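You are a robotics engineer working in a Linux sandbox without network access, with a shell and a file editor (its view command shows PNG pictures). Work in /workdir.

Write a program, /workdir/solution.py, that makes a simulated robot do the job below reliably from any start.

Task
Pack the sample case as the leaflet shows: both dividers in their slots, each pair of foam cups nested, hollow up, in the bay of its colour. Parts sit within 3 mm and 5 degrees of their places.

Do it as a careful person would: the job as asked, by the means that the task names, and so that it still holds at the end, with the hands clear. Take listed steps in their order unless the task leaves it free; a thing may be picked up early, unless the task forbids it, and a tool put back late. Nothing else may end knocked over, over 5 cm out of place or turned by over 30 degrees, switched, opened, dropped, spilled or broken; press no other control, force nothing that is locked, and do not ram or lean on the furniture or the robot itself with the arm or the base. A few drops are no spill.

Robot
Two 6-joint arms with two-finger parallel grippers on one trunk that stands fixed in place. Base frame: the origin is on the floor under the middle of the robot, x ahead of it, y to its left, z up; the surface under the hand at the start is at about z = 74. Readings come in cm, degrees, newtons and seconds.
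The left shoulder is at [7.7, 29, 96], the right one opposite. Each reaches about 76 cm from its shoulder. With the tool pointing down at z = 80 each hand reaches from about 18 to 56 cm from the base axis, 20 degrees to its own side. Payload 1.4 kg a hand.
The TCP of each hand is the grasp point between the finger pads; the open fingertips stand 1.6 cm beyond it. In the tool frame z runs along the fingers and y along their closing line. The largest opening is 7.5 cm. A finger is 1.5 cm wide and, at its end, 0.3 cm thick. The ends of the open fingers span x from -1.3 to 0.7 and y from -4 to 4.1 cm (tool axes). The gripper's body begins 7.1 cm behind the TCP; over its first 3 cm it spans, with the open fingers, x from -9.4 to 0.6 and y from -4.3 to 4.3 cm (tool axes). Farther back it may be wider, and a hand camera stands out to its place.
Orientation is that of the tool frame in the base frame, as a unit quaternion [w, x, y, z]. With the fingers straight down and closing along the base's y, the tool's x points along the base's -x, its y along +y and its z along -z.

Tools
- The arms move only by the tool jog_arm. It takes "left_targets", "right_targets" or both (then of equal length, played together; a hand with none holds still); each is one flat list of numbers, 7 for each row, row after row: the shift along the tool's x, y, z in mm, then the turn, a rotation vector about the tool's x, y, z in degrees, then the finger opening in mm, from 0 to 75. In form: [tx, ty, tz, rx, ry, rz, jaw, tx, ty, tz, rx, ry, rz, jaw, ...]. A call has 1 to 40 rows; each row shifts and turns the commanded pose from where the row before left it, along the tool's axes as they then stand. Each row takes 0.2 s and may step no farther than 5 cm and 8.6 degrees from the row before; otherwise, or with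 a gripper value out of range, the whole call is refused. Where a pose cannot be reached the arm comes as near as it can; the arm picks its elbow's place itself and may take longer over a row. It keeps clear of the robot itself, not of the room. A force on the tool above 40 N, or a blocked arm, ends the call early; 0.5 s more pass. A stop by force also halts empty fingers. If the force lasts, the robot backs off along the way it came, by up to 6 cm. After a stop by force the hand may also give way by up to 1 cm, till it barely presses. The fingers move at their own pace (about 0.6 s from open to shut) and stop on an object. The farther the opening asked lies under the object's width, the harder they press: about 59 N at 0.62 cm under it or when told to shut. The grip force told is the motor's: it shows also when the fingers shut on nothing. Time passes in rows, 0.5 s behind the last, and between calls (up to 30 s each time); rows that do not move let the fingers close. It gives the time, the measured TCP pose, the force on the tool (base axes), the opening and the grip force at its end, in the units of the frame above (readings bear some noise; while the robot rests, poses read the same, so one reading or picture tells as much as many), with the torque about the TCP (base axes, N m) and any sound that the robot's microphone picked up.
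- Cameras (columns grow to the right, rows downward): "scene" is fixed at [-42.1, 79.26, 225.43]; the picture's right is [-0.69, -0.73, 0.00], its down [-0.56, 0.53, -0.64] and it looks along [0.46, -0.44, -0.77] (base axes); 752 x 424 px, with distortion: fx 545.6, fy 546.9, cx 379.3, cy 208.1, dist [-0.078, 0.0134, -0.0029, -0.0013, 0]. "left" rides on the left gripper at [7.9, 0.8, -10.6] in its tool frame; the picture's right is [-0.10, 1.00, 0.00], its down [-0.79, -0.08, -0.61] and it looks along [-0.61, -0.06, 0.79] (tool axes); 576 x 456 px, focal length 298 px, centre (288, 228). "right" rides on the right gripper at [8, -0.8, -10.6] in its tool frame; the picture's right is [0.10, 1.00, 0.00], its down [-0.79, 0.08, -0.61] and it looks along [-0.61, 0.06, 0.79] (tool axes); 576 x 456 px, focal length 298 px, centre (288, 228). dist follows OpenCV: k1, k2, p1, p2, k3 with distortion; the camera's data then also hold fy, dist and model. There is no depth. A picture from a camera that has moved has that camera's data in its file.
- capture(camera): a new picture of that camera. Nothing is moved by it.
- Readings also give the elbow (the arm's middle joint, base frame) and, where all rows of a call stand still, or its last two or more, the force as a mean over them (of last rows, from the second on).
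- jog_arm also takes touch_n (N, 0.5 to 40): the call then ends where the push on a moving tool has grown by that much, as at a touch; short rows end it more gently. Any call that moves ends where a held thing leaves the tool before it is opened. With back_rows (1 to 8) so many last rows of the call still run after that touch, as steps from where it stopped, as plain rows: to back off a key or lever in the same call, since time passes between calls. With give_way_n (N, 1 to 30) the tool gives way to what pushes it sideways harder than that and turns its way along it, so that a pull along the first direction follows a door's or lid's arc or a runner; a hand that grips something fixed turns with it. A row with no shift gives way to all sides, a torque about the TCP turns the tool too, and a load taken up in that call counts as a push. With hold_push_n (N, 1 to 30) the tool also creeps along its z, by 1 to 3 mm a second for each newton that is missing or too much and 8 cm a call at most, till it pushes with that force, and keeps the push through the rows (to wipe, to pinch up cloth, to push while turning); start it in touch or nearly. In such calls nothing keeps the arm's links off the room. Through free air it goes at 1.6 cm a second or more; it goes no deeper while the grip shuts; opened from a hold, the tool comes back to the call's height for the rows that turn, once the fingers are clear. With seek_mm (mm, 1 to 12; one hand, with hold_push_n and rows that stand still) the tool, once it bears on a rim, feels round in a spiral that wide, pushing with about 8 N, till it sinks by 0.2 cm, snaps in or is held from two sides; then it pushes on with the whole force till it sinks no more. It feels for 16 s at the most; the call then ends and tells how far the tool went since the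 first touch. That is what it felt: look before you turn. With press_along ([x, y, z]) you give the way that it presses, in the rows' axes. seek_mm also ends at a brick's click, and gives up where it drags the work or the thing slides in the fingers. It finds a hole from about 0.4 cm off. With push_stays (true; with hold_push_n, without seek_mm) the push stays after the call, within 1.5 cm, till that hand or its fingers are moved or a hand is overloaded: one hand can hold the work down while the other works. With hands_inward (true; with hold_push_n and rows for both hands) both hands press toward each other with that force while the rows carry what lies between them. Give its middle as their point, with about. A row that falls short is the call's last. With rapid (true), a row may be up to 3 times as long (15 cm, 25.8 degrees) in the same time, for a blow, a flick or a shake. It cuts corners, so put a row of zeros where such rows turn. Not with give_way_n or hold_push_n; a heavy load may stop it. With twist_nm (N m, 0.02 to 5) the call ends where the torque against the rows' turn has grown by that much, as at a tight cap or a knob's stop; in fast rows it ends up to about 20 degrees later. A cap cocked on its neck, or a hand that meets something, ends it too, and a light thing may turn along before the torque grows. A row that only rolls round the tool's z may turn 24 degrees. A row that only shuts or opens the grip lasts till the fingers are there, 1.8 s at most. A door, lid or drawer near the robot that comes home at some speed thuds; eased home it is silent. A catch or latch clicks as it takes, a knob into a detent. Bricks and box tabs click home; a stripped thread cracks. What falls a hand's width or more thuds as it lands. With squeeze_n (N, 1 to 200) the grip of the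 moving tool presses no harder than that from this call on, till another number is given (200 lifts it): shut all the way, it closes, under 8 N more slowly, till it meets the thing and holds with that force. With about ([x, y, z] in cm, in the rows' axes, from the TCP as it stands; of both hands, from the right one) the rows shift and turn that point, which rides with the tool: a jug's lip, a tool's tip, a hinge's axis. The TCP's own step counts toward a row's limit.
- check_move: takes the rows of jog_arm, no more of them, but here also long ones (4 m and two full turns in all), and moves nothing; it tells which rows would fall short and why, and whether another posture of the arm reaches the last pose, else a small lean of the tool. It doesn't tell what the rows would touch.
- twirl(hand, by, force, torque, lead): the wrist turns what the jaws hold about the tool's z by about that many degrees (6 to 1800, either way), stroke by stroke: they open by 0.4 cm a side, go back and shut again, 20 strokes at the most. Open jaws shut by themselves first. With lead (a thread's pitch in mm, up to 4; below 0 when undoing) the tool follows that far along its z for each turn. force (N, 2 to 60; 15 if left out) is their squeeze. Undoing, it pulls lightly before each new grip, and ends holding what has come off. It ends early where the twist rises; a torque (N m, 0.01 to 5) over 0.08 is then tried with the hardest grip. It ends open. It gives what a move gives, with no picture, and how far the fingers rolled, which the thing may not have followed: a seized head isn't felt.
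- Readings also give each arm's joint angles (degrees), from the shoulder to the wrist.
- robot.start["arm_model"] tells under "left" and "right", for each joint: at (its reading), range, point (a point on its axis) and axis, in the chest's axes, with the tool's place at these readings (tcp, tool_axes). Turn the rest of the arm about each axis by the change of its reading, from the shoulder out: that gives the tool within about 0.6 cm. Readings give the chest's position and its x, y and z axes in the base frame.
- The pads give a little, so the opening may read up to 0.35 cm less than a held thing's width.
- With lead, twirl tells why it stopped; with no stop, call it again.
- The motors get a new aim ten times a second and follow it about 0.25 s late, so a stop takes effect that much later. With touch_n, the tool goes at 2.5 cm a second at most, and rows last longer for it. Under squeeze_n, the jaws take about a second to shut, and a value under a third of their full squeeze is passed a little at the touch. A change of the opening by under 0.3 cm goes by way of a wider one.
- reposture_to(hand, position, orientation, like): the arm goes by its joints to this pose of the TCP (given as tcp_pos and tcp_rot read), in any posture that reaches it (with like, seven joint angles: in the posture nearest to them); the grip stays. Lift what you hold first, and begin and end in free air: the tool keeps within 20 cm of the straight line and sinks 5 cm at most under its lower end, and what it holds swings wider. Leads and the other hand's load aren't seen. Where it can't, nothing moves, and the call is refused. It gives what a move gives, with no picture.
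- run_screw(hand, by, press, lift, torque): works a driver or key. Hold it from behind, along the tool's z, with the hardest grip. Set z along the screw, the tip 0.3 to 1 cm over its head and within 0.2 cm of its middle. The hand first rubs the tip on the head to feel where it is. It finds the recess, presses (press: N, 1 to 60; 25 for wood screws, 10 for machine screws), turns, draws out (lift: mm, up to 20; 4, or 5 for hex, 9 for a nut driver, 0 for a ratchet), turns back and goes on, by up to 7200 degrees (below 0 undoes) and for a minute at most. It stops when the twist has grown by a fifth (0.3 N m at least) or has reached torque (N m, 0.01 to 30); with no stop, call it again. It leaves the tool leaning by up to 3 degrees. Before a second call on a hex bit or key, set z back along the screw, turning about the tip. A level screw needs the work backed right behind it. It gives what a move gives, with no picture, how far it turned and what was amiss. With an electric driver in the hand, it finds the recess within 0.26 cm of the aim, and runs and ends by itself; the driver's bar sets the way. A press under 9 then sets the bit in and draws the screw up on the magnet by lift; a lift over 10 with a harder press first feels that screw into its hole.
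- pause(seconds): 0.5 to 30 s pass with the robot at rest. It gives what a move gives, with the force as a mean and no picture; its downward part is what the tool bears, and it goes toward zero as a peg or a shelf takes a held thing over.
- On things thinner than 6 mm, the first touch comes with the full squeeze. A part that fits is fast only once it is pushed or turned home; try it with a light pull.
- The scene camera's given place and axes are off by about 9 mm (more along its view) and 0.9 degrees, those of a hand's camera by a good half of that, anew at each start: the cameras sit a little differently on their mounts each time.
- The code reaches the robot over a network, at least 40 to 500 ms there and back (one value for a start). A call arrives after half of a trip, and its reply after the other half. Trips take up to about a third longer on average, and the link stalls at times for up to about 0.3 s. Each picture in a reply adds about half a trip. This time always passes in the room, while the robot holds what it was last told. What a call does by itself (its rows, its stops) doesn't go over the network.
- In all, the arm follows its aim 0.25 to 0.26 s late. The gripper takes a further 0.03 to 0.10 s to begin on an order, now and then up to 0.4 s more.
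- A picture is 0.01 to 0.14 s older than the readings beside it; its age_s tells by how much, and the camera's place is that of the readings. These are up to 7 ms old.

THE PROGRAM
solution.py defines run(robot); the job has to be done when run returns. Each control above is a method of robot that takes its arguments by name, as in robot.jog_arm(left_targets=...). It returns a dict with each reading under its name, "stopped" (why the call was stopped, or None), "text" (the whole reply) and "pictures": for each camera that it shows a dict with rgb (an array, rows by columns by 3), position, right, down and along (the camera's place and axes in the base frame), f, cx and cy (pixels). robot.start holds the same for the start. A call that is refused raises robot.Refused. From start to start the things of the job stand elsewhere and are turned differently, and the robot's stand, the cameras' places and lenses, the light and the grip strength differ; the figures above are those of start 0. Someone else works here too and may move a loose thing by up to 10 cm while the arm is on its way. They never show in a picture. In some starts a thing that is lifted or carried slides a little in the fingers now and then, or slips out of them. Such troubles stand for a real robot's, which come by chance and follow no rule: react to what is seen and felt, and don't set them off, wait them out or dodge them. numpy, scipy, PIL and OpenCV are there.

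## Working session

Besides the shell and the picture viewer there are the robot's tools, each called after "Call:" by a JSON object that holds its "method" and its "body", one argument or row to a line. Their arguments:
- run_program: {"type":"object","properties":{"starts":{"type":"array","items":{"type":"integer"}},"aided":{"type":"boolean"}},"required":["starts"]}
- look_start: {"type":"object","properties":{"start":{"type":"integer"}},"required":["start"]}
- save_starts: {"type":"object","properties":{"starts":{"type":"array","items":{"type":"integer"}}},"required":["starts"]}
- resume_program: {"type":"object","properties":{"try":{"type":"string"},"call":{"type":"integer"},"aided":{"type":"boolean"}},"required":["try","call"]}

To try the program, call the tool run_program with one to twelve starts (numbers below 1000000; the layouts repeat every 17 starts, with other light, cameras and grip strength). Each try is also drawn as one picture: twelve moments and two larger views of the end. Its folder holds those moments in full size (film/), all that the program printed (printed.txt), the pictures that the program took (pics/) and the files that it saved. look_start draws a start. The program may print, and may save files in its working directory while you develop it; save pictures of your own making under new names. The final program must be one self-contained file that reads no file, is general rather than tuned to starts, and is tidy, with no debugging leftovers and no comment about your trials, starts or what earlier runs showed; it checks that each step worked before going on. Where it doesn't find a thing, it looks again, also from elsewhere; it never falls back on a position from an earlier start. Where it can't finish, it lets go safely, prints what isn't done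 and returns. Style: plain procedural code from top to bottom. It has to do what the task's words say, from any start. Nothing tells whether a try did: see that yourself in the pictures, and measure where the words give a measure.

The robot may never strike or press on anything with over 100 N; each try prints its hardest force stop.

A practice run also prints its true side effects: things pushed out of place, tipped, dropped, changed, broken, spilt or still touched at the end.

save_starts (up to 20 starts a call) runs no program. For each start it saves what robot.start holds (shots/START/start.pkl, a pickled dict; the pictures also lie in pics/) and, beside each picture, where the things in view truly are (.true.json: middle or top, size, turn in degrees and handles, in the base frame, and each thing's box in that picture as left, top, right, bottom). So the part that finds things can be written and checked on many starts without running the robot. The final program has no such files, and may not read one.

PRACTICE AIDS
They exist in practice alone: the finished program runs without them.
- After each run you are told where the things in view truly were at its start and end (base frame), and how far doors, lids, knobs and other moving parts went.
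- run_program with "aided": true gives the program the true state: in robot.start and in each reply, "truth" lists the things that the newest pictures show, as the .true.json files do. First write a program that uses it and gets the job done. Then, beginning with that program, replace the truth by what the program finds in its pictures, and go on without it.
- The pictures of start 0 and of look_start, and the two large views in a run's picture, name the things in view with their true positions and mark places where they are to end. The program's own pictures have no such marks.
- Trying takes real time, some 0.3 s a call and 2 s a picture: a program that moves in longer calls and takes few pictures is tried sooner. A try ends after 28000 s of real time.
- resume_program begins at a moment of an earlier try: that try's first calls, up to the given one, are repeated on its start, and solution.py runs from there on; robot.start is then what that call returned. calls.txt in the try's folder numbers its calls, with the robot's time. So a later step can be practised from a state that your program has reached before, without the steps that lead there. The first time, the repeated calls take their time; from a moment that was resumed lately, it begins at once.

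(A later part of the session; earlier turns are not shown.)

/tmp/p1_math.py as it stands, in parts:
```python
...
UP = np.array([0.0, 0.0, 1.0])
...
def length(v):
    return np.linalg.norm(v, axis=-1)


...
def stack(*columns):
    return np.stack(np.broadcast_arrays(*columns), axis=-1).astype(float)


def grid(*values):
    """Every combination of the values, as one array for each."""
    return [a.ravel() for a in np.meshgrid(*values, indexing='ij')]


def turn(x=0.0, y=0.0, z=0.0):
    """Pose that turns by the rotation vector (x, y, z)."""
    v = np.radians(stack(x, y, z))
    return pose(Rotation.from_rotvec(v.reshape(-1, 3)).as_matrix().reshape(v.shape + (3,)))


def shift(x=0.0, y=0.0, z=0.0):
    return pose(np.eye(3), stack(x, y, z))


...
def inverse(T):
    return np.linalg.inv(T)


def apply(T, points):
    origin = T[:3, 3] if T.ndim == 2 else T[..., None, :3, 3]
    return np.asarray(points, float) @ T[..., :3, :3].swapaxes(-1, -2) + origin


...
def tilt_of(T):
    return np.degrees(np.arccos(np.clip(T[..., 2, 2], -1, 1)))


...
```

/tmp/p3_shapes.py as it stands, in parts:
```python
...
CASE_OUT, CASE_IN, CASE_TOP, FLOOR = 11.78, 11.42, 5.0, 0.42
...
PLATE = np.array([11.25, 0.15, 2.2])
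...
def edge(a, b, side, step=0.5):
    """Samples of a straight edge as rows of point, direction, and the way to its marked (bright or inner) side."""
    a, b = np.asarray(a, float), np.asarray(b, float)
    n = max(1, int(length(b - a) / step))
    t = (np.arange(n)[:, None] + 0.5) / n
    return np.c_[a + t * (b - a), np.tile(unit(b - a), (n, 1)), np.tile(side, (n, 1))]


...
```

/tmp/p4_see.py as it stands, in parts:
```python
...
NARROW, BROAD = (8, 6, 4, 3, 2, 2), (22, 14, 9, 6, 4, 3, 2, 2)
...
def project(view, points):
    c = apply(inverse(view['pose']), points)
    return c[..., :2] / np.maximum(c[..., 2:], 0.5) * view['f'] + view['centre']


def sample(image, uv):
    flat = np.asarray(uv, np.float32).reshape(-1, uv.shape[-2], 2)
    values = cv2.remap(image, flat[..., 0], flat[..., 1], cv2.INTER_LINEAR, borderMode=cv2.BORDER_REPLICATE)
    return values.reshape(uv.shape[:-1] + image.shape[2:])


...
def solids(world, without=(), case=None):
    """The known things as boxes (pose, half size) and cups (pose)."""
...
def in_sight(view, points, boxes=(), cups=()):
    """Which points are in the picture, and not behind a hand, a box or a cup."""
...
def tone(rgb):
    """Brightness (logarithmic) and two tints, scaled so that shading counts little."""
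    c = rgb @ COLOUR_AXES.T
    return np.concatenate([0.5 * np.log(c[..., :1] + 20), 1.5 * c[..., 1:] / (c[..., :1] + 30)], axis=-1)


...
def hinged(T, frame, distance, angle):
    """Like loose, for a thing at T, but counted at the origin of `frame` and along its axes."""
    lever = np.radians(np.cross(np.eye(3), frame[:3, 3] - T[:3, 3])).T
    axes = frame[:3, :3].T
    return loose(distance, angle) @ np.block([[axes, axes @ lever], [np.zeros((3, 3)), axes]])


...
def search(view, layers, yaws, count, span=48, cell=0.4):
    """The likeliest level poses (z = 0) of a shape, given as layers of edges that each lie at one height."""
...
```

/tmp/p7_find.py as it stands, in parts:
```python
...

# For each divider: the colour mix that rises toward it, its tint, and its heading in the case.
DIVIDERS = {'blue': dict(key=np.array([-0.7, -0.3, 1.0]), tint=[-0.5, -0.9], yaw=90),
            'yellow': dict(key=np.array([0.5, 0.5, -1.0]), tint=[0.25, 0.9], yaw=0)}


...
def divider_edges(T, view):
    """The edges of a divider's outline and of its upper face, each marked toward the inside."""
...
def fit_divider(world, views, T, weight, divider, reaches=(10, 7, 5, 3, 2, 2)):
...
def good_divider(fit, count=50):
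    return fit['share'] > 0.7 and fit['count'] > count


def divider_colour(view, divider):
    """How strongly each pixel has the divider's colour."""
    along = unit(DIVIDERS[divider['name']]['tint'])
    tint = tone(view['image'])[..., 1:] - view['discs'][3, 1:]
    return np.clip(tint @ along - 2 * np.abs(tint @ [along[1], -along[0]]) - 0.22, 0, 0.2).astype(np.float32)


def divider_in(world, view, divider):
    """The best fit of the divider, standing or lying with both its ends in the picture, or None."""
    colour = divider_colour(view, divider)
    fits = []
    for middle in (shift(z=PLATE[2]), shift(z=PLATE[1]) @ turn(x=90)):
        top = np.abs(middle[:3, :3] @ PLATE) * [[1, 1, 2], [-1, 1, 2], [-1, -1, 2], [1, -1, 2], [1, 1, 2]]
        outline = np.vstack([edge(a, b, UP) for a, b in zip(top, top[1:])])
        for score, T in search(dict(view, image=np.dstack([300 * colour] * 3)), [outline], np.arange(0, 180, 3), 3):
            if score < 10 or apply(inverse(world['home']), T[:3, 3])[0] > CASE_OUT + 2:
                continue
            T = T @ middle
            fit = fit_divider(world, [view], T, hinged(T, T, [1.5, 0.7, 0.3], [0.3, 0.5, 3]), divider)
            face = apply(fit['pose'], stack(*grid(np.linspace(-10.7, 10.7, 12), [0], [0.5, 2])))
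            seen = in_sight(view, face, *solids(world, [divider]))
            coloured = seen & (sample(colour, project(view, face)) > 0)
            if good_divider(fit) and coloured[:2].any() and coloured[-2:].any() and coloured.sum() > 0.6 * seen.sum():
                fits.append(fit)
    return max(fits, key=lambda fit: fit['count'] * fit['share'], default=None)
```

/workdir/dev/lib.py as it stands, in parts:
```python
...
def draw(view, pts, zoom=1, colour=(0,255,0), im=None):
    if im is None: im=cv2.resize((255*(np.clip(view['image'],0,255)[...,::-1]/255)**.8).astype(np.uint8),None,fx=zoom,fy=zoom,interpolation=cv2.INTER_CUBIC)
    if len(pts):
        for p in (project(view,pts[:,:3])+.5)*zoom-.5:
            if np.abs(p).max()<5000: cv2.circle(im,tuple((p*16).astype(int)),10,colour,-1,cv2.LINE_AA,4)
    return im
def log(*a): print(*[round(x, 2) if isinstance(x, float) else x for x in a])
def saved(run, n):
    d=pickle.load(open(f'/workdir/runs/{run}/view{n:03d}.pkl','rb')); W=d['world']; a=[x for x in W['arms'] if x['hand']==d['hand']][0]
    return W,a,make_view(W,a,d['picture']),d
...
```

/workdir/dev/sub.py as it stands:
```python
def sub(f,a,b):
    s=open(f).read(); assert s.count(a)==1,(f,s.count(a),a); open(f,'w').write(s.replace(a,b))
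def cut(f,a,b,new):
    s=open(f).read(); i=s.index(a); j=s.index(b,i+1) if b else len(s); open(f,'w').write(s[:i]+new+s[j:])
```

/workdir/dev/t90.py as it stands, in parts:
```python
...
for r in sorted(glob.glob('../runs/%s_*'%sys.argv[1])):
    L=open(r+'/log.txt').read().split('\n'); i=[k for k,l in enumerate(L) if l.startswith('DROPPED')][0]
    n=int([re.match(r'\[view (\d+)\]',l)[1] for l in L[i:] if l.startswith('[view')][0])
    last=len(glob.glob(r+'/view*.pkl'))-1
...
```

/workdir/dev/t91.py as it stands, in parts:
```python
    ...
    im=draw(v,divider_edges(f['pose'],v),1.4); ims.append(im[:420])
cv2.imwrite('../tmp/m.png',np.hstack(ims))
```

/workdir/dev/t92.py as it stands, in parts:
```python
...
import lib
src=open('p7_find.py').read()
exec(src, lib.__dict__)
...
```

```bash
cd /workdir/dev; cat p4_see.py; sed -n 1,108p p6_calib.py | grep -n "def \|loose" 
```

```text
# ---------------------------------------------------------------- pictures

GREY, GAMMA = np.ones(3) / 3, 2.2
# How many pixels away edges are sought in the successive rounds of a fit.
NARROW, BROAD = (8, 6, 4, 3, 2, 2), (22, 14, 9, 6, 4, 3, 2, 2)
COLOUR_AXES = np.array([GREY, [1.0, -1.0, 0.0], [0.4, 0.4, -0.8]])


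def project(view, points):
    c = apply(inverse(view['pose']), points)
    return c[..., :2] / np.maximum(c[..., 2:], 0.5) * view['f'] + view['centre']


def sample(image, uv):
    flat = np.asarray(uv, np.float32).reshape(-1, uv.shape[-2], 2)
    values = cv2.remap(image, flat[..., 0], flat[..., 1], cv2.INTER_LINEAR, borderMode=cv2.BORDER_REPLICATE)
    return values.reshape(uv.shape[:-1] + image.shape[2:])


def make_view(world, arm, picture):
    """A hand camera's picture with its true pose and the mask of the pixels that the hands leave free."""
    read = camera_pose(picture) @ inverse(arm['seat'])
    image = cv2.GaussianBlur(picture['rgb'].astype(np.float32) ** GAMMA, (0, 0), 0.7) ** (1 / GAMMA)
    view = dict(image=image, f=picture['f'], centre=np.array([picture['cx'], picture['cy']]) - 0.5, read=read,
                pose=true_tool(arm, read) @ camera_seat(arm), discs=arm.get('discs'))
    mask = np.zeros(picture['rgb'].shape[:2], np.uint8)
    mask[[0, -1]] = mask[:, [0, -1]] = 1
    for each in world['arms']:
        T = true_tool(each, read if each is arm else None)
        pieces = [np.vstack([finger_section(z, each['width'], side) for z in pair])
                  for side in (-1, 1) for pair in zip(FINGER[:-1, 0], FINGER[1:, 0])]
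        pieces.append(corners([5.3, 4.6, 2.3]) + [-4.6, 0, -8])
        for piece in pieces:
            points = apply(T, piece)
            if each is arm or apply(inverse(view['pose']), points)[:, 2].min() > 2:
                cv2.fillConvexPoly(mask, cv2.convexHull(np.round(project(view, points)).astype(np.int32)), 1)
    view['free'] = (1 - cv2.dilate(mask, np.ones((7, 7), np.uint8))).astype(np.float32)
    return view


def look(world, arm):
    return make_view(world, arm, arm['robot'].capture(camera=arm['hand'])['pictures'][arm['hand']])


def is_held(thing):
    return 'hand' in (thing['carrier'] or ())


def place_of(thing, case=None):
    """Where a thing is taken to be now; it may ride with a hand or with the case, for which a pose can be given."""
    carrier = thing['carrier']
    if carrier is None:
        return thing['pose']
    return (true_tool(carrier) if is_held(thing) else carrier['pose'] if case is None else case) @ thing['pose']


def put(thing, T, carrier=None):
    thing.update(carrier=carrier, pose=np.eye(4))
    thing['pose'] = inverse(place_of(thing)) @ T


def solids(world, without=(), case=None):
    """The known things as boxes (pose, half size) and cups (pose)."""
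    case = world['case']['pose'] if case is None else case
    boxes = [] if case is None else [(case @ T, half) for T, half in WALLS + RIBS]
    things = [t for t in world['things'] if t['pose'] is not None and not any(t is other for other in without)]
    boxes += [(place_of(t, case), PLATE) for t in things if t['kind'] == 'divider']
    return boxes, [place_of(t, case) for t in things if t['kind'] == 'cup']


def in_sight(view, points, boxes=(), cups=()):
    """Which points are in the picture, and not behind a hand, a box or a cup."""
    eye = view['pose'][:3, 3]
    seen = ((points - eye) @ view['pose'][:3, 2] > 2) & (sample(view['free'], project(view, points)) > 0.9)
    for T, half in boxes:
        a = apply(inverse(T), points)
        t = (np.array([-1, 1])[:, None, None] * (half - 0.03) - a) / (apply(inverse(T), eye) - a + 1e-9)
        near, far = t.min(0).max(1), t.max(0).min(1)
        seen &= (near > far) | (far < 0) | (near > 1)
    for T in cups:
        a = apply(inverse(T), points)
        d = apply(inverse(T), eye) - a + 1e-9
        for radius, z in CUP_OUTSIDE[1:]:
            t = (z - a[:, 2]) / d[:, 2]
            seen &= (t < 0) | (t > 1) | (length(a[:, :2] + t[:, None] * d[:, :2]) > radius + 0.15)
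    return seen


def visible(view, edges, boxes=(), cups=()):
    return edges[in_sight(view, edges[:, :3], boxes, cups)] if len(edges) else edges


def tone(rgb):
    """Brightness (logarithmic) and two tints, scaled so that shading counts little."""
    c = rgb @ COLOUR_AXES.T
    return np.concatenate([0.5 * np.log(c[..., :1] + 20), 1.5 * c[..., 1:] / (c[..., :1] + 30)], axis=-1)


def match_edges(view, edges, reach, key=None, inside=None):
    """The picture's edge next to each sample: a rise of the colour mix `key` toward the marked side, or else any
    change of colour, the more readily where the marked side has the tone `inside`."""
    uv = project(view, edges[:, :3])
    along = unit(project(view, edges[:, :3] + 0.01 * edges[:, 3:6]) - uv)
    normal = np.c_[-along[:, 1], along[:, 0]]
    normal[((project(view, edges[:, :3] + 0.01 * edges[:, 6:9]) - uv) * normal).sum(1) < 0] *= -1
    s = np.arange(-reach - 2, reach + 2.01, 0.5)
    line = uv[:, None] + s[:, None] * normal[:, None]
    profile = sum(sample(view['image'], line + k * along[:, None]) for k in (-1.2, 0, 1.2)) / 3
    level = profile.mean((1, 2))[:, None, None] + 1e-3
    # An edge is chosen by its slope as pictured, and located by its slope in linear light, where blur is even.
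    steps = np.array([profile / (level + 20), (profile / level) ** GAMMA])
    steps = steps[:, :, 2:] - steps[:, :, :-2]
    slope, linear = length(steps @ COLOUR_AXES.T) if key is None else steps @ key
    before, here, after = slope[:, 2:-4], slope[:, 3:-3], slope[:, 4:-2]
    score = np.sqrt(np.clip(here, 0, 0.1)) * ((here >= after) & (here > before) & (here > 0.015))
    score = score * np.exp(-(s[4:-4] / reach) ** 2)
    if inside is not None:
        score = score / (1 + (length(tone(profile[:, 8:]) - inside) / 0.2) ** 2)
    i, k = np.arange(len(uv)), score.argmax(1) + 3
    for _ in range(2):
        k = k + linear[i[:, None], k[:, None] + [-1, 0, 1]].argmax(1) - 1
    a, b, c = linear[i, k - 1], linear[i, k], linear[i, k + 1]
    return s[k + 1] + np.clip(0.25 * (a - c) / np.minimum(a - 2 * b + c, -1e-6), -0.25, 0.25), normal, score.max(1) > 0


def loose(distance, angle):
    """Weight that lets a pose stray by about these cm and degrees (numbers or triples)."""
    return np.diag(1 / np.r_[np.broadcast_to(distance, 3), np.broadcast_to(angle, 3)])


def hinged(T, frame, distance, angle):
    """Like loose, for a thing at T, but counted at the origin of `frame` and along its axes."""
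    lever = np.radians(np.cross(np.eye(3), frame[:3, 3] - T[:3, 3])).T
    axes = frame[:3, :3].T
    return loose(distance, angle) @ np.block([[axes, axes @ lever], [np.zeros((3, 3)), axes]])


def fit_edges(T, views, outline, reaches, weight):
    """Refine the pose T so that outline(T, view, reach), a list of (edges, key, inside), lies on the pictures' edges.
    `weight` ties it to where it began. Gives the pose, the information in it, the count and the share of the samples
    that were met, and that share for the direction in which it is least."""
    expected, tie = T, weight.T @ weight
    for reach in reaches:
        rows = [np.zeros((0, 9))]
        for view in views:
            for edges, key, inside in outline(T, view, reach):
                if len(edges):
                    miss, normal, found = match_edges(view, edges, reach, key, inside)
                    c = apply(inverse(view['pose']), edges[:, :3])
                    pull = np.c_[normal, -(normal * c[:, :2]).sum(1) / c[:, 2]] * view['f'] / c[:, 2:]
                    pull = pull @ view['pose'][:3, :3].T
                    rows.append(np.c_[pull, np.radians(np.cross(edges[:, :3] - T[:3, 3], pull)),
                                      np.where(found, miss, 1e3), edges[:, 3:5]])
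        slopes, misses, directions = np.split(np.vstack(rows), [6, 7], axis=1)
        misses, step = misses[:, 0], np.zeros(6)
        for scale in np.array([0.5, 0.35, 0.25, 0.2, 0.2]) * max(reach, 2.5):
            trust = (misses < 1e3) / (1 + ((misses - slopes @ step) / scale) ** 2) / max(1, reach / 3) ** 2
            information = slopes.T @ (slopes * trust[:, None])
            step = np.linalg.solve(information + tie, slopes.T @ (trust * misses) + tie @ offset(expected, T))
        T = nudged(T, step)
    met = np.abs(misses - slopes @ step) < np.maximum(0.6, 0.03 * length(slopes[:, :3]))
    ratio = np.linalg.solve(directions.T @ directions + 8 * np.eye(2),
                            directions[met].T @ directions[met] + 5 * np.eye(2))
    return dict(pose=T, information=information, count=met.sum(), share=met.sum() / max(len(met), 1),
                least=np.linalg.eigvals(ratio).real.min())


def gradients(view):
    return [cv2.Sobel(tone(view['image']).astype(np.float32), -1, *order) / 8 for order in ((1, 0), (0, 1))]


def search(view, layers, yaws, count, span=48, cell=0.4):
    """The likeliest level poses (z = 0) of a shape, given as layers of edges that each lie at one height."""
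    slopes = gradients(view)
    ahead = view['pose'][:3, 3] + 25 * view['pose'][:3, :3] @ [0, -0.4, 1]
    steps = np.arange(-span, span, cell)
    x, y = np.meshgrid(ahead[0] + steps, ahead[1] + steps)
    scores = np.zeros((len(yaws),) + x.shape, np.float32)
    for edges in layers:
        points = stack(x, y, edges[0, 2])
        uv = project(view, points)
        du, dv = [sample(slope, uv) for slope in slopes]
        gx, gy = [du * d[..., :1] + dv * d[..., 1:] for d in np.gradient(uv, axis=(1, 0))]
        power = (du ** 2 + dv ** 2).sum(-1)
        field = ((gx + 1j * gy) ** 2).sum(-1) / ((gx ** 2 + gy ** 2).sum(-1) + 1e-12) * power / (power + 0.012 ** 2)
        field *= sample(view['free'], uv) * ((points - view['pose'][:3, 3]) @ view['pose'][:3, 2] > 5)
        for score, yaw in zip(scores, yaws):
            turned = moved_edges(turn(z=yaw), edges)
            middle = int(np.abs(turned[:, :2]).max() / cell) + 3
            kernel = np.zeros((2 * middle + 1,) * 2, complex)
            column, row = np.round(turned[:, :2].T / cell).astype(int) + middle
            np.add.at(kernel, (row, column), -(turned[:, 3] + 1j * turned[:, 4]) ** 2)
            for part in (np.real, np.imag):
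                score += cv2.filter2D(part(field).astype(np.float32), -1, cv2.GaussianBlur(part(kernel), (0, 0), 0.8))
    best, which, found = scores.max(0), scores.argmax(0), []
    for _ in range(count):
        k = np.unravel_index(best.argmax(), best.shape)
        found.append((float(best[k]), shift(x[k], y[k]) @ turn(z=yaws[which[k]])))
        best[np.hypot(x - x[k], y - y[k]) < 2] = -np.inf
    return found


# ---------------------------------------------------------------- the case

def fit_case(world, view, T, reaches, weight):
    """Fit the case by its cards, its rim and the tops of the dividers that are packed."""
    def outline(T, view, reach):
        hiding = solids(world, case=T)
        parts = [(visible(view, moved_edges(T, edges), *hiding), key, None) for edges, key in
                 ((FLOOR_EDGES, GREY), (INNER_RIM, GREY), (OUTER_RIM, GREY if reach > 2 else None))]
        for thing in world['things'][:2]:
            if thing['packed']:
                edges = visible(view, top_edges(place_of(thing, T), view), *hiding)
                parts.append((edges, DIVIDERS[thing['name']]['key'] if reach > 2 else None, None))
        return parts
    return fit_edges(T, [view], outline, reaches, weight)


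def disc_tones(view, T):
    """The tone of the colour disc in each bay of the empty case, or NaN where it does not show."""
    tones = np.full((len(BAYS), 3), np.nan)
    for k, bay in enumerate(BAYS):
        points = apply(T, ring(2, FLOOR, 16) + bay + [DISC_SHIFT, 0, 0])
        points = points[in_sight(view, points, [(T @ wall, half) for wall, half in WALLS])]
        if len(points) > 8:
            tones[k] = np.median(tone(sample(view['image'], project(view, points))), axis=0)
    return tones


def search_case(world, view, aim_error):
    """The best fit of the case anywhere in the picture; the camera's aim may be off by aim_error degrees."""
    layers, guesses = [FLOOR_EDGES, np.vstack([OUTER_RIM, INNER_RIM])], []
    for x, y in set(itertools.product((-aim_error, 0, aim_error), repeat=2)):
        aimed = nudged(view['pose'], [0, 0, 0, x, y, 0])
        for score, T in search(dict(view, pose=aimed), layers, np.arange(-36, 37, 4), 3):
            guesses.append((score, view['pose'] @ inverse(aimed) @ T))
    guesses.sort(key=lambda guess: -guess[0])
    weight = loose([2, 2, 0.3 + aim_error], [0.5 + aim_error, 0.5 + aim_error, 4])
    fits = [fit_case(world, view, T, (10, 7, 5, 3, 2, 2), weight) for _, T in guesses[:5]]
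    return max(fits, key=lambda fit: fit['count'] * fit['share'])
5:def convincing(fit, count=120):
9:def sighting(arm, view, fit):
11:    spread = np.linalg.inv(fit['information'] + 1e-6 * np.eye(6)) + np.linalg.inv(loose(0.06, 0.12) ** 2)
16:def calibrate(world, sightings):
18:    def adopt(values):
38:def measure_tips(arm, sightings):
47:def first_sighting(world, arm):
64:def further_sighting(world, arm, sightings):
73:    fit = fit_case(world, view, world['case']['pose'], (10, 7, 5, 3, 2, 2), loose(1.5, 3))
79:def learn_arms(world):
106:def make_world(robot):
```

```bash
cd /workdir/dev; cat > t93.py <<'E'
from lib import *
import re
ims=[]
for r in sorted(glob.glob('../runs/027_*')+glob.glob('../runs/031_*')):
    L=open(r+'/log.txt').read().split('\n'); i=[k for k,l in enumerate(L) if l.startswith('DROPPED')][0]
    name=L[i].split()[1]
    ns=[int(re.match(r'\[view (\d+)\]',l)[1]) for l in L[i:] if l.startswith('[view')][:5]
    best=None
    for n in ns:
        W,a,v,d=saved(r[8:],n)
        if 'look_at' not in d['who']: break
        D=[t for t in W['things'] if t['name']==name][0]
        s=(divider_colour(v,D)>0).sum()
        if best is None or s>best[0]: best=(s,n,d)
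    s,n,d=best
    print(r[8:],name,n,[{k:t[k] for k in t if k in('centre','yaw','tilt')} for t in d['truth'] if 'divider' in t['name']])
    im=np.ascontiguousarray(d['picture']['rgb'][:300,:,::-1]); im=cv2.resize(im,None,fx=.7,fy=.7,interpolation=cv2.INTER_AREA); cv2.putText(im,r[8:11]+'_'+r[-3:],(5,20),0,.6,(0,255,0),2); ims.append(im)
print([t for t in d['truth'] if 'divider' in t['name']][0])
cv2.imwrite('../tmp/m.png',np.vstack([np.hstack(ims[k:k+4]) for k in range(0,len(ims),4)]))
E
python3 t93.py
```

```text
027_start132 yellow 42 [{'centre': [46.0, 5.6, 77.4], 'yaw': -90.0, 'tilt': 0}, {'centre': [40.7, 9.4, 78.1], 'yaw': -77.0, 'tilt': 87}]
027_start133 yellow 49 [{'centre': [36.0, 5.6, 77.4], 'yaw': -90.0, 'tilt': 0}, {'centre': [22.3, 5.1, 76.2], 'yaw': -90.0, 'tilt': 125}]
027_start134 blue 23 [{'centre': [36.5, 3.3, 77.9], 'yaw': -90.0, 'tilt': 90}, {'centre': [22.7, 5.5, 77.0], 'yaw': -90.0, 'tilt': 0}]
027_start135 blue 25 [{'centre': [31.1, 0.4, 77.8], 'yaw': -90.0, 'tilt': 7}, {'centre': [27.7, 0.5, 77.0], 'yaw': -90.0, 'tilt': 0}]
027_start136 blue 24 [{'centre': [31.2, -4.7, 77.0], 'yaw': -90.0, 'tilt': 0}, {'centre': [27.7, -4.5, 77.0], 'yaw': -90.0, 'tilt': 0}]
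027_start137 yellow 46 [{'centre': [41.1, -9.5, 77.4], 'yaw': -90.0, 'tilt': 0}, {'centre': [22.7, -9.6, 77.0], 'yaw': -90.0, 'tilt': 0}]
027_start138 blue 25 [{'centre': [27.9, 10.6, 77.0], 'yaw': -89.0, 'tilt': 0}, {'centre': [22.7, 10.5, 77.0], 'yaw': -90.0, 'tilt': 0}]
027_start139 yellow 41 [{'centre': [51.1, 10.5, 77.4], 'yaw': -90.0, 'tilt': 0}, {'centre': [42.1, 13.9, 78.9], 'yaw': -47.0, 'tilt': 106}]
027_start140 yellow 41 [{'centre': [46.1, 5.6, 77.4], 'yaw': -90.0, 'tilt': 0}, {'centre': [24.5, 5.4, 74.6], 'yaw': -90.0, 'tilt': 102}]
027_start141 yellow 46 [{'centre': [36.0, 5.5, 77.4], 'yaw': -90.0, 'tilt': 0}, {'centre': [20.4, 10.7, 76.4], 'yaw': -89.0, 'tilt': 52}]
027_start142 blue 26 [{'centre': [26.2, 0.2, 77.0], 'yaw': -90.0, 'tilt': 0}, {'centre': [22.7, 0.5, 77.0], 'yaw': -90.0, 'tilt': 0}]
027_start143 blue 24 [{'centre': [34.7, 5.6, 75.3], 'yaw': -91.0, 'tilt': 90}, {'centre': [22.7, 5.5, 77.0], 'yaw': -90.0, 'tilt': 0}]
031_start132 blue 25 [{'centre': [33.5, 5.4, 77.0], 'yaw': -90.0, 'tilt': 0}, {'centre': [27.7, 5.5, 77.0], 'yaw': -90.0, 'tilt': 0}]
031_start133 blue 26 [{'centre': [23.9, 5.7, 77.0], 'yaw': -91.0, 'tilt': 0}, {'centre': [17.7, 5.5, 77.0], 'yaw': -90.0, 'tilt': 0}]
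031_start134 yellow 41 [{'centre': [41.1, 5.5, 77.4], 'yaw': -90.0, 'tilt': 0}, {'centre': [39.5, 7.2, 79.8], 'yaw': -11.0, 'tilt': 90}]
031_start135 yellow 44 [{'centre': [45.9, 0.6, 77.4], 'yaw': -90.0, 'tilt': 0}, {'centre': [46.7, 1.5, 79.8], 'yaw': -28.0, 'tilt': 90}]
031_start136 blue 26 [{'centre': [46.0, -4.6, 77.4], 'yaw': -90.0, 'tilt': 0}, {'centre': [27.7, -4.5, 77.0], 'yaw': -90.0, 'tilt': 0}]
031_start137 blue 23 [{'centre': [26.3, -9.8, 77.8], 'yaw': -90.0, 'tilt': 5}, {'centre': [22.7, -9.5, 77.0], 'yaw': -90.0, 'tilt': 0}]
031_start138 blue 26 [{'centre': [35.3, 10.6, 75.3], 'yaw': -91.0, 'tilt': 90}, {'centre': [22.7, 10.5, 77.0], 'yaw': -90.0, 'tilt': 0}]
031_start139 blue 28 [{'centre': [51.0, 10.4, 77.4], 'yaw': -90.0, 'tilt': 0}, {'centre': [32.7, 10.5, 77.0], 'yaw': -90.0, 'tilt': 0}]
031_start140 yellow 45 [{'centre': [46.0, 5.5, 77.4], 'yaw': -90.0, 'tilt': 1}, {'centre': [42.6, 7.4, 79.8], 'yaw': -43.0, 'tilt': 91}]
031_start141 blue 26 [{'centre': [22.6, 5.5, 77.7], 'yaw': -90.0, 'tilt': 43}, {'centre': [17.7, 5.5, 77.0], 'yaw': -90.0, 'tilt': 0}]
031_start142 yellow 46 [{'centre': [41.1, 0.5, 77.4], 'yaw': -90.0, 'tilt': 0}, {'centre': [39.1, -0.3, 79.8], 'yaw': -143.0, 'tilt': 91}]
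031_start143 blue 25 [{'centre': [27.6, 5.4, 77.7], 'yaw': -90.0, 'tilt': 43}, {'centre': [22.7, 5.5, 77.0], 'yaw': -90.0, 'tilt': 0}]
{'name': 'slotted divider', 'centre': [27.6, 5.4, 77.7], 'size': [22.5, 0.3, 4.4], 'yaw': -90.0, 'tilt': 43, 'foot_top_z': [76.0, 79.4]}
```

View /workdir/tmp/m.png

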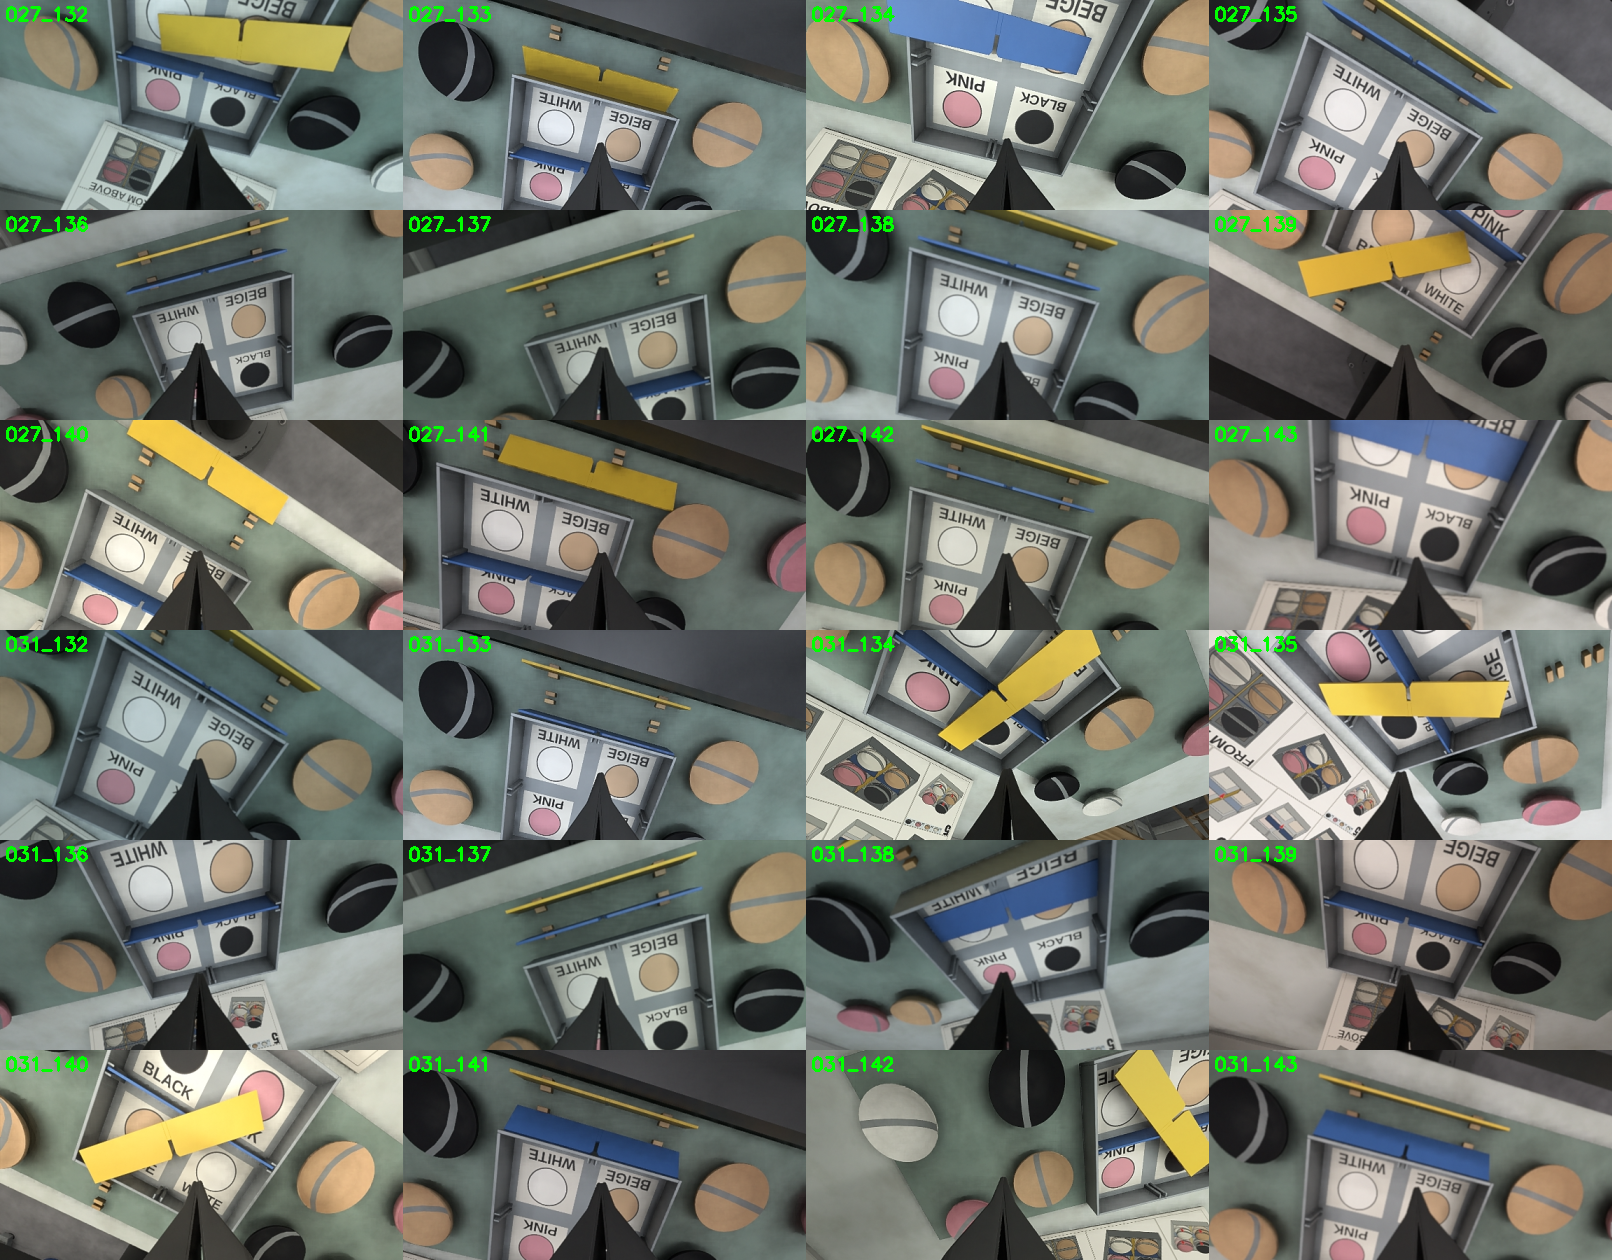

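```bash
cd /workdir/dev; mkdir -p ../tmp/dev_bak11; cp p*.py ../tmp/dev_bak11/; cat > /tmp/ed.py <<'E'
from sub import *
cut('p7_find.py', 'def divider_in(', None, '''def divider_guesses(world, view, divider, middle):
    """Where the divider's colour has the shape of its upper face, if it stands or lies as at the pose `middle`."""
    top = np.abs(middle[:3, :3] @ PLATE) * [[1, 1, 1], [-1, 1, 1], [-1, -1, 1], [1, -1, 1], [1, 1, 1]] + middle[:3, 3]
    outline = np.vstack([edge(a, b, UP) for a, b in zip(top, top[1:])])
    colour = np.dstack([300 * divider_colour(view, divider)] * 3)
    return [(score, T @ middle) for score, T in search(dict(view, image=colour), [outline], np.arange(0, 180, 3), 3)
            if score > 10 and apply(inverse(world['home']), T[:3, 3])[0] < CASE_OUT + 2]


def whole_divider(world, view, T, divider):
    """Whether the picture has the divider's colour all along a divider at T, up to both its ends."""
    face = apply(T, stack(*grid(np.linspace(-10.7, 10.7, 12), [0], [0.5, 2])))
    seen = in_sight(view, face, *solids(world, [divider]))
    coloured = seen & (sample(divider_colour(view, divider), project(view, face)) > 0)
    return coloured[:2].any() and coloured[-2:].any() and coloured.sum() > 0.6 * seen.sum()


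def standing_divider(world, view, divider):
    """The pose of the divider if the picture shows it standing on the board, or None."""
    fits = [fit_divider(world, [view], T, hinged(T, T, [1.5, 0.7, 0.3], [0.3, 0.5, 3]), divider)
            for _, T in divider_guesses(world, view, divider, shift(z=PLATE[2]))]
    fits = [fit for fit in fits if good_divider(fit) and whole_divider(world, view, fit['pose'], divider)]
    return max(fits, key=lambda fit: fit['count'] * fit['share'])['pose'] if fits else None


def notch_contrast(world, view, T, divider):
    """How well the picture shows a notch where a divider at T would have it."""
    x, y, z = grid([-1, -0.15, 0, 0.15, 1], [0], DIVIDERS[divider['name']]['notch'] * np.array([0.7, 1.2, 1.7]))
    points = apply(T, stack(x, y, z))
    tones = tone(sample(view['image'], project(view, points))).reshape(5, 3, 3)
    contrast = np.minimum(length(tones[1:4] - tones[0]), length(tones[1:4] - tones[4])).max(0)
    return contrast @ in_sight(view, points, *solids(world, [divider])).reshape(5, 3).all(0)


def tumbled_divider(world, views, divider, guesses):
    """The pose of a divider that may lean any way, by pictures from several sides and rough guesses; or None."""
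    fits = [fit_divider(world, views, T @ turn(x=roll), hinged(T, T, 2, [15, 6, 6]), divider, BROAD)
            for T, roll in itertools.product(guesses, (0, 45, 90, 135))]
    fit = max(fits, key=lambda fit: fit['count'] * fit['share'])
    log('   tumbled', fit['pose'][:3, 3], tilt_of(fit['pose']), fit['count'], fit['share'], sorted(int(f['count']) for f in fits)[::-1])
    either = fit['pose'], fit['pose'] @ turn(x=180)
    contrasts = [sum(notch_contrast(world, view, T, divider) for view in views) + 0.2 * T[2, 2] for T in either]
    log('   notch', np.array(contrasts))
    return either[np.argmax(contrasts)] if good_divider(fit, 120) else None
''')
sub('p7_find.py', """# For each divider: the colour mix that rises toward it, its tint, and its heading in the case.
DIVIDERS = {'blue': dict(key=np.array([-0.7, -0.3, 1.0]), tint=[-0.5, -0.9], yaw=90),
            'yellow': dict(key=np.array([0.5, 0.5, -1.0]), tint=[0.25, 0.9], yaw=0)}
""", """# For each divider: the colour mix that rises toward it, its tint, its heading in the case, and its notch up or down.
DIVIDERS = {'blue': dict(key=np.array([-0.7, -0.3, 1.0]), tint=[-0.5, -0.9], yaw=90, notch=1),
            'yellow': dict(key=np.array([0.5, 0.5, -1.0]), tint=[0.25, 0.9], yaw=0, notch=-1)}
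""")
E
PYTHONPATH=. python3 /tmp/ed.py
cat > t94.py <<'E'
from lib import *
import re
ims=[]
for r in sorted(glob.glob('../runs/027_*')+glob.glob('../runs/031_*')):
    L=open(r+'/log.txt').read().split('\n'); i=[k for k,l in enumerate(L) if l.startswith('DROPPED')][0]
    name=L[i].split()[1]
    ns=[int(re.match(r'\[view (\d+)\]',l)[1]) for l in L[i:] if l.startswith('[view')][:6]
    got=[]
    for n in ns:
        W,a,v,d=saved(r[8:],n)
        if 'look_at' not in d['who']: break
        D=[t for t in W['things'] if t['name']==name][0]; D['pose']=None
        g=[divider_guesses(W,v,D,m)[:1] for m in (shift(z=2.2),shift(z=.6)@turn(x=90),shift(z=5)@turn(x=90))]
        g=sum(g,[])
        if g: got.append((max(s for s,_ in g),n,v,g,W,D,d))
    print(r[8:],name,[(int(x[0]),x[1]) for x in got],[(t['centre'],t['yaw'],t['tilt']) for t in d['truth'] if 'divider' in t['name']])
    if not got: continue
    got.sort(key=lambda x:-x[0]); s,n,v,g,W,D,d=got[0]
    t=time.time(); T=tumbled_divider(W,[x[2] for x in got[:3]],D,[T for _,T in g]); print('   t',round(time.time()-t,1),None if T is None else round(tilt_of(T)))
    im=draw(v,[] if T is None else np.vstack([divider_edges(T,v)[:,:3],apply(T,stack(0,0,np.arange(0,2.2,.2)*DIVIDERS[name]['notch']))]),1,(0,0,255))[:300]
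    im=cv2.resize(im,None,fx=.7,fy=.7,interpolation=cv2.INTER_AREA); cv2.putText(im,r[8:11]+'_'+r[-3:],(5,20),0,.6,(0,255,0),2); ims.append(im)
while len(ims)%4: ims.append(0*ims[0])
cv2.imwrite('../tmp/m.png',np.vstack([np.hstack(ims[k:k+4]) for k in range(0,len(ims),4)]))
E
time python3 t94.py
```

```text
027_start132 yellow [(24, 42), (24, 43)] [([46.0, 5.6, 77.4], -90.0, 0), ([40.7, 9.4, 78.1], -77.0, 87)]
   tumbled [39.98  9.57  3.41] 91.76 289 0.84 [289, 289, 288, 288, 287, 286, 285, 284, 275, 275, 225, 93]
   notch [0.06 3.02]
   t 0.7 88
027_start133 yellow [(40, 49), (54, 50)] [([36.0, 5.6, 77.4], -90.0, 0), ([22.3, 5.1, 76.2], -90.0, 125)]
   tumbled [24.42  5.47  3.34] 1.32 178 0.99 [199, 196, 196, 178, 153, 139, 136, 119, 116, 109, 50, 29]
   notch [ 0.42 -0.13]
   t 0.8 1
027_start134 blue [(17, 23), (21, 24), (33, 25)] [([36.5, 3.3, 77.9], -90.0, 90), ([22.7, 5.5, 77.0], -90.0, 0)]
   tumbled [35.64  2.95  3.08] 89.94 287 0.6 [287, 286, 286, 285, 281, 280, 279, 279, 278, 278, 97, 89]
   notch [5.65 0.24]
   t 0.7 None
027_start135 blue [(44, 25)] [([31.1, 0.4, 77.8], -90.0, 7), ([27.7, 0.5, 77.0], -90.0, 0)]
   tumbled [27.79  1.84  1.63] 91.65 132 0.87 [132, 126, 118, 118, 118, 102, 95, 90, 78, 52, 21, 19]
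   notch [0.08 0.02]
   t 0.3 92
027_start136 blue [(39, 24)] [([31.2, -4.7, 77.0], -90.0, 0), ([27.7, -4.5, 77.0], -90.0, 0)]
   tumbled [30.12 -0.96 -0.67] 100.15 133 0.78 [133, 118, 112, 110, 107, 94, 93, 86, 85, 57, 55, 11]
   notch [0.02 0.08]
   t 0.3 80
027_start137 yellow [(18, 45), (40, 46)] [([41.1, -9.5, 77.4], -90.0, 0), ([22.7, -9.6, 77.0], -90.0, 0)]
   tumbled [22.44 -8.77  0.96] 174.85 186 0.99 [186, 185, 183, 147, 146, 143, 143, 105, 104, 101, 101, 101]
   notch [0.02 0.32]
   t 0.5 5
027_start138 blue [(38, 25)] [([27.9, 10.6, 77.0], -89.0, 0), ([22.7, 10.5, 77.0], -90.0, 0)]
   tumbled [24.32 14.72  1.97] 87.38 117 0.7 [117, 103, 92, 90, 88, 86, 78, 73, 72, 50, 46, 38]
   notch [0.03 0.03]
   t 0.4 None
027_start139 yellow [(20, 40), (26, 41)] [([51.1, 10.5, 77.4], -90.0, 0), ([42.1, 13.9, 78.9], -47.0, 106)]
   tumbled [42.03 13.85  3.89] 116.11 145 0.53 [145, 131, 130, 124, 123, 120, 119, 113, 81, 64, 53, 30]
   notch [-0.01  2.02]
   t 0.5 None
027_start140 yellow [(28, 41)] [([46.1, 5.6, 77.4], -90.0, 0), ([24.5, 5.4, 74.6], -90.0, 102)]
   tumbled [24.95  5.18 -0.09] 77.26 142 0.94 [142, 142, 141, 89, 86, 55, 51, 30]
   notch [0.1  2.25]
   t 0.2 103
027_start141 yellow [(29, 46), (34, 47), (30, 48), (37, 49)] [([36.0, 5.5, 77.4], -90.0, 0), ([20.4, 10.7, 76.4], -89.0, 52)]
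   tumbled [21.67 10.84  0.99] 54.14 199 0.44 [199, 199, 199, 197, 197, 171, 170, 156, 142, 116, 114, 106]
   notch [6.16 0.01]
   t 1.2 None
027_start142 blue [(60, 26)] [([26.2, 0.2, 77.0], -90.0, 0), ([22.7, 0.5, 77.0], -90.0, 0)]
   tumbled [22.62 -2.78 -2.31] 88.05 147 0.87 [147, 97, 97, 96, 95, 94, 93, 86, 69, 63, 57, 24]
   notch [0.05 0.  ]
   t 0.5 88
027_start143 blue [(33, 24)] [([34.7, 5.6, 75.3], -91.0, 90), ([22.7, 5.5, 77.0], -90.0, 0)]
   tumbled [34.41  6.09  0.69] 81.91 99 0.93 [99, 75, 74, 74, 74, 74, 74, 44, 42, 37, 18, 2]
   notch [1.54 0.  ]
   t 0.4 None
031_start132 blue [(51, 25)] [([33.5, 5.4, 77.0], -90.0, 0), ([27.7, 5.5, 77.0], -90.0, 0)]
   tumbled [34.48  5.4   1.74] 97.09 123 0.79 [123, 101, 89, 70, 69, 68, 62, 61, 52, 47, 45, 24]
   notch [-0.    0.07]
   t 0.4 83
031_start133 blue [(30, 25), (45, 26)] [([23.9, 5.7, 77.0], -91.0, 0), ([17.7, 5.5, 77.0], -90.0, 0)]
   tumbled [24.48  5.84  1.89] 166.93 168 0.89 [168, 166, 136, 134, 133, 132, 128, 128, 109, 100, 90, 71]
   notch [-0.19  1.62]
   t 0.7 13
031_start134 yellow [(34, 40), (34, 41), (33, 42)] [([41.1, 5.5, 77.4], -90.0, 0), ([39.5, 7.2, 79.8], -11.0, 90)]
   tumbled [38.78  6.99  4.96] 89.62 348 0.79 [348, 347, 343, 147, 133, 117, 93, 72]
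   notch [0.17 7.98]
   t 0.6 90
031_start135 yellow [(37, 43), (29, 44), (38, 45), (38, 46), (37, 47), (37, 48)] [([45.9, 0.6, 77.4], -90.0, 0), ([46.7, 1.5, 79.8], -28.0, 90)]
   tumbled [46.26  1.78  4.81] 91.51 551 0.97 [551, 550, 547, 546, 545, 508, 422, 378, 378, 255, 199, 166]
   notch [0.11 3.32]
   t 0.8 88
031_start136 blue [(33, 26), (41, 27), (37, 28), (18, 30), (14, 31)] [([46.0, -4.6, 77.4], -90.0, 0), ([27.7, -4.5, 77.0], -90.0, 0)]
   tumbled [46.46 -5.27  3.01] 0.78 269 0.96 [269, 269, 263, 261, 253, 214, 211, 210, 209, 176, 173, 129]
   notch [3.15 1.13]
   t 0.7 1
031_start137 blue [(46, 23)] [([26.3, -9.8, 77.8], -90.0, 5), ([22.7, -9.5, 77.0], -90.0, 0)]
   tumbled [ 28.45 -11.17   0.73] 92.14 132 0.82 [132, 115, 107, 98, 97, 94, 91, 82, 75, 62, 49, 36]
   notch [0.01 0.06]
   t 0.3 88
031_start138 blue [(34, 25), (32, 26), (25, 27), (34, 28), (28, 29), (29, 30)] [([35.3, 10.6, 75.3], -91.0, 90), ([22.7, 10.5, 77.0], -90.0, 0)]
   tumbled [34.31 10.6   0.54] 89.51 395 0.88 [395, 394, 391, 201, 201, 176, 155, 144, 136, 136, 136, 131]
   notch [4.59 0.23]
   t 1.0 90
031_start139 blue [(37, 28), (60, 29), (48, 30)] [([51.0, 10.4, 77.4], -90.0, 0), ([32.7, 10.5, 77.0], -90.0, 0)]
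   tumbled [51.   10.49  2.53] 0.13 255 0.99 [255, 255, 255, 255, 230, 229, 219, 209, 192, 191, 189, 166]
   notch [3.39 1.24]
   t 1.1 0
031_start140 yellow [(33, 43), (30, 44), (28, 45), (33, 46), (29, 47), (30, 48)] [([46.0, 5.5, 77.4], -90.0, 1), ([42.6, 7.4, 79.8], -43.0, 91)]
   tumbled [43.35  6.98  5.27] 91.5 259 0.55 [259, 258, 256, 254, 253, 230, 218, 182, 181, 162, 143, 118]
   notch [6.13 0.18]
   t 1.1 None
031_start141 blue [(30, 25), (37, 26)] [([22.6, 5.5, 77.7], -90.0, 43)]
   tumbled [23.75  5.55  2.86] 139.55 218 0.85 [218, 202, 172, 154, 148, 135, 93, 85, 84, 84, 73, 43]
   notch [-0.07  4.32]
   t 0.6 40
031_start142 yellow [(26, 42), (32, 43), (28, 44), (20, 45), (33, 46), (14, 47)] [([41.1, 0.5, 77.4], -90.0, 0), ([39.1, -0.3, 79.8], -143.0, 91)]
   tumbled [37.86 -0.41  5.28] 89.27 178 0.5 [178, 176, 175, 173, 168, 153, 144, 130, 115, 111, 103, 78]
   notch [5.44 0.25]
   t 1.0 None
031_start143 blue [(12, 23), (37, 24), (40, 25), (13, 27), (14, 28)] [([27.6, 5.4, 77.7], -90.0, 43), ([22.7, 5.5, 77.0], -90.0, 0)]
   tumbled [26.94  5.82  2.8 ] 40.15 228 0.78 [231, 228, 228, 202, 189, 144, 131, 121, 107, 92, 59, 6]
   notch [ 3.37 -0.06]
   t 1.0 40
real	2m15.675s
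user	2m13.383s
sys	0m2.408s
```

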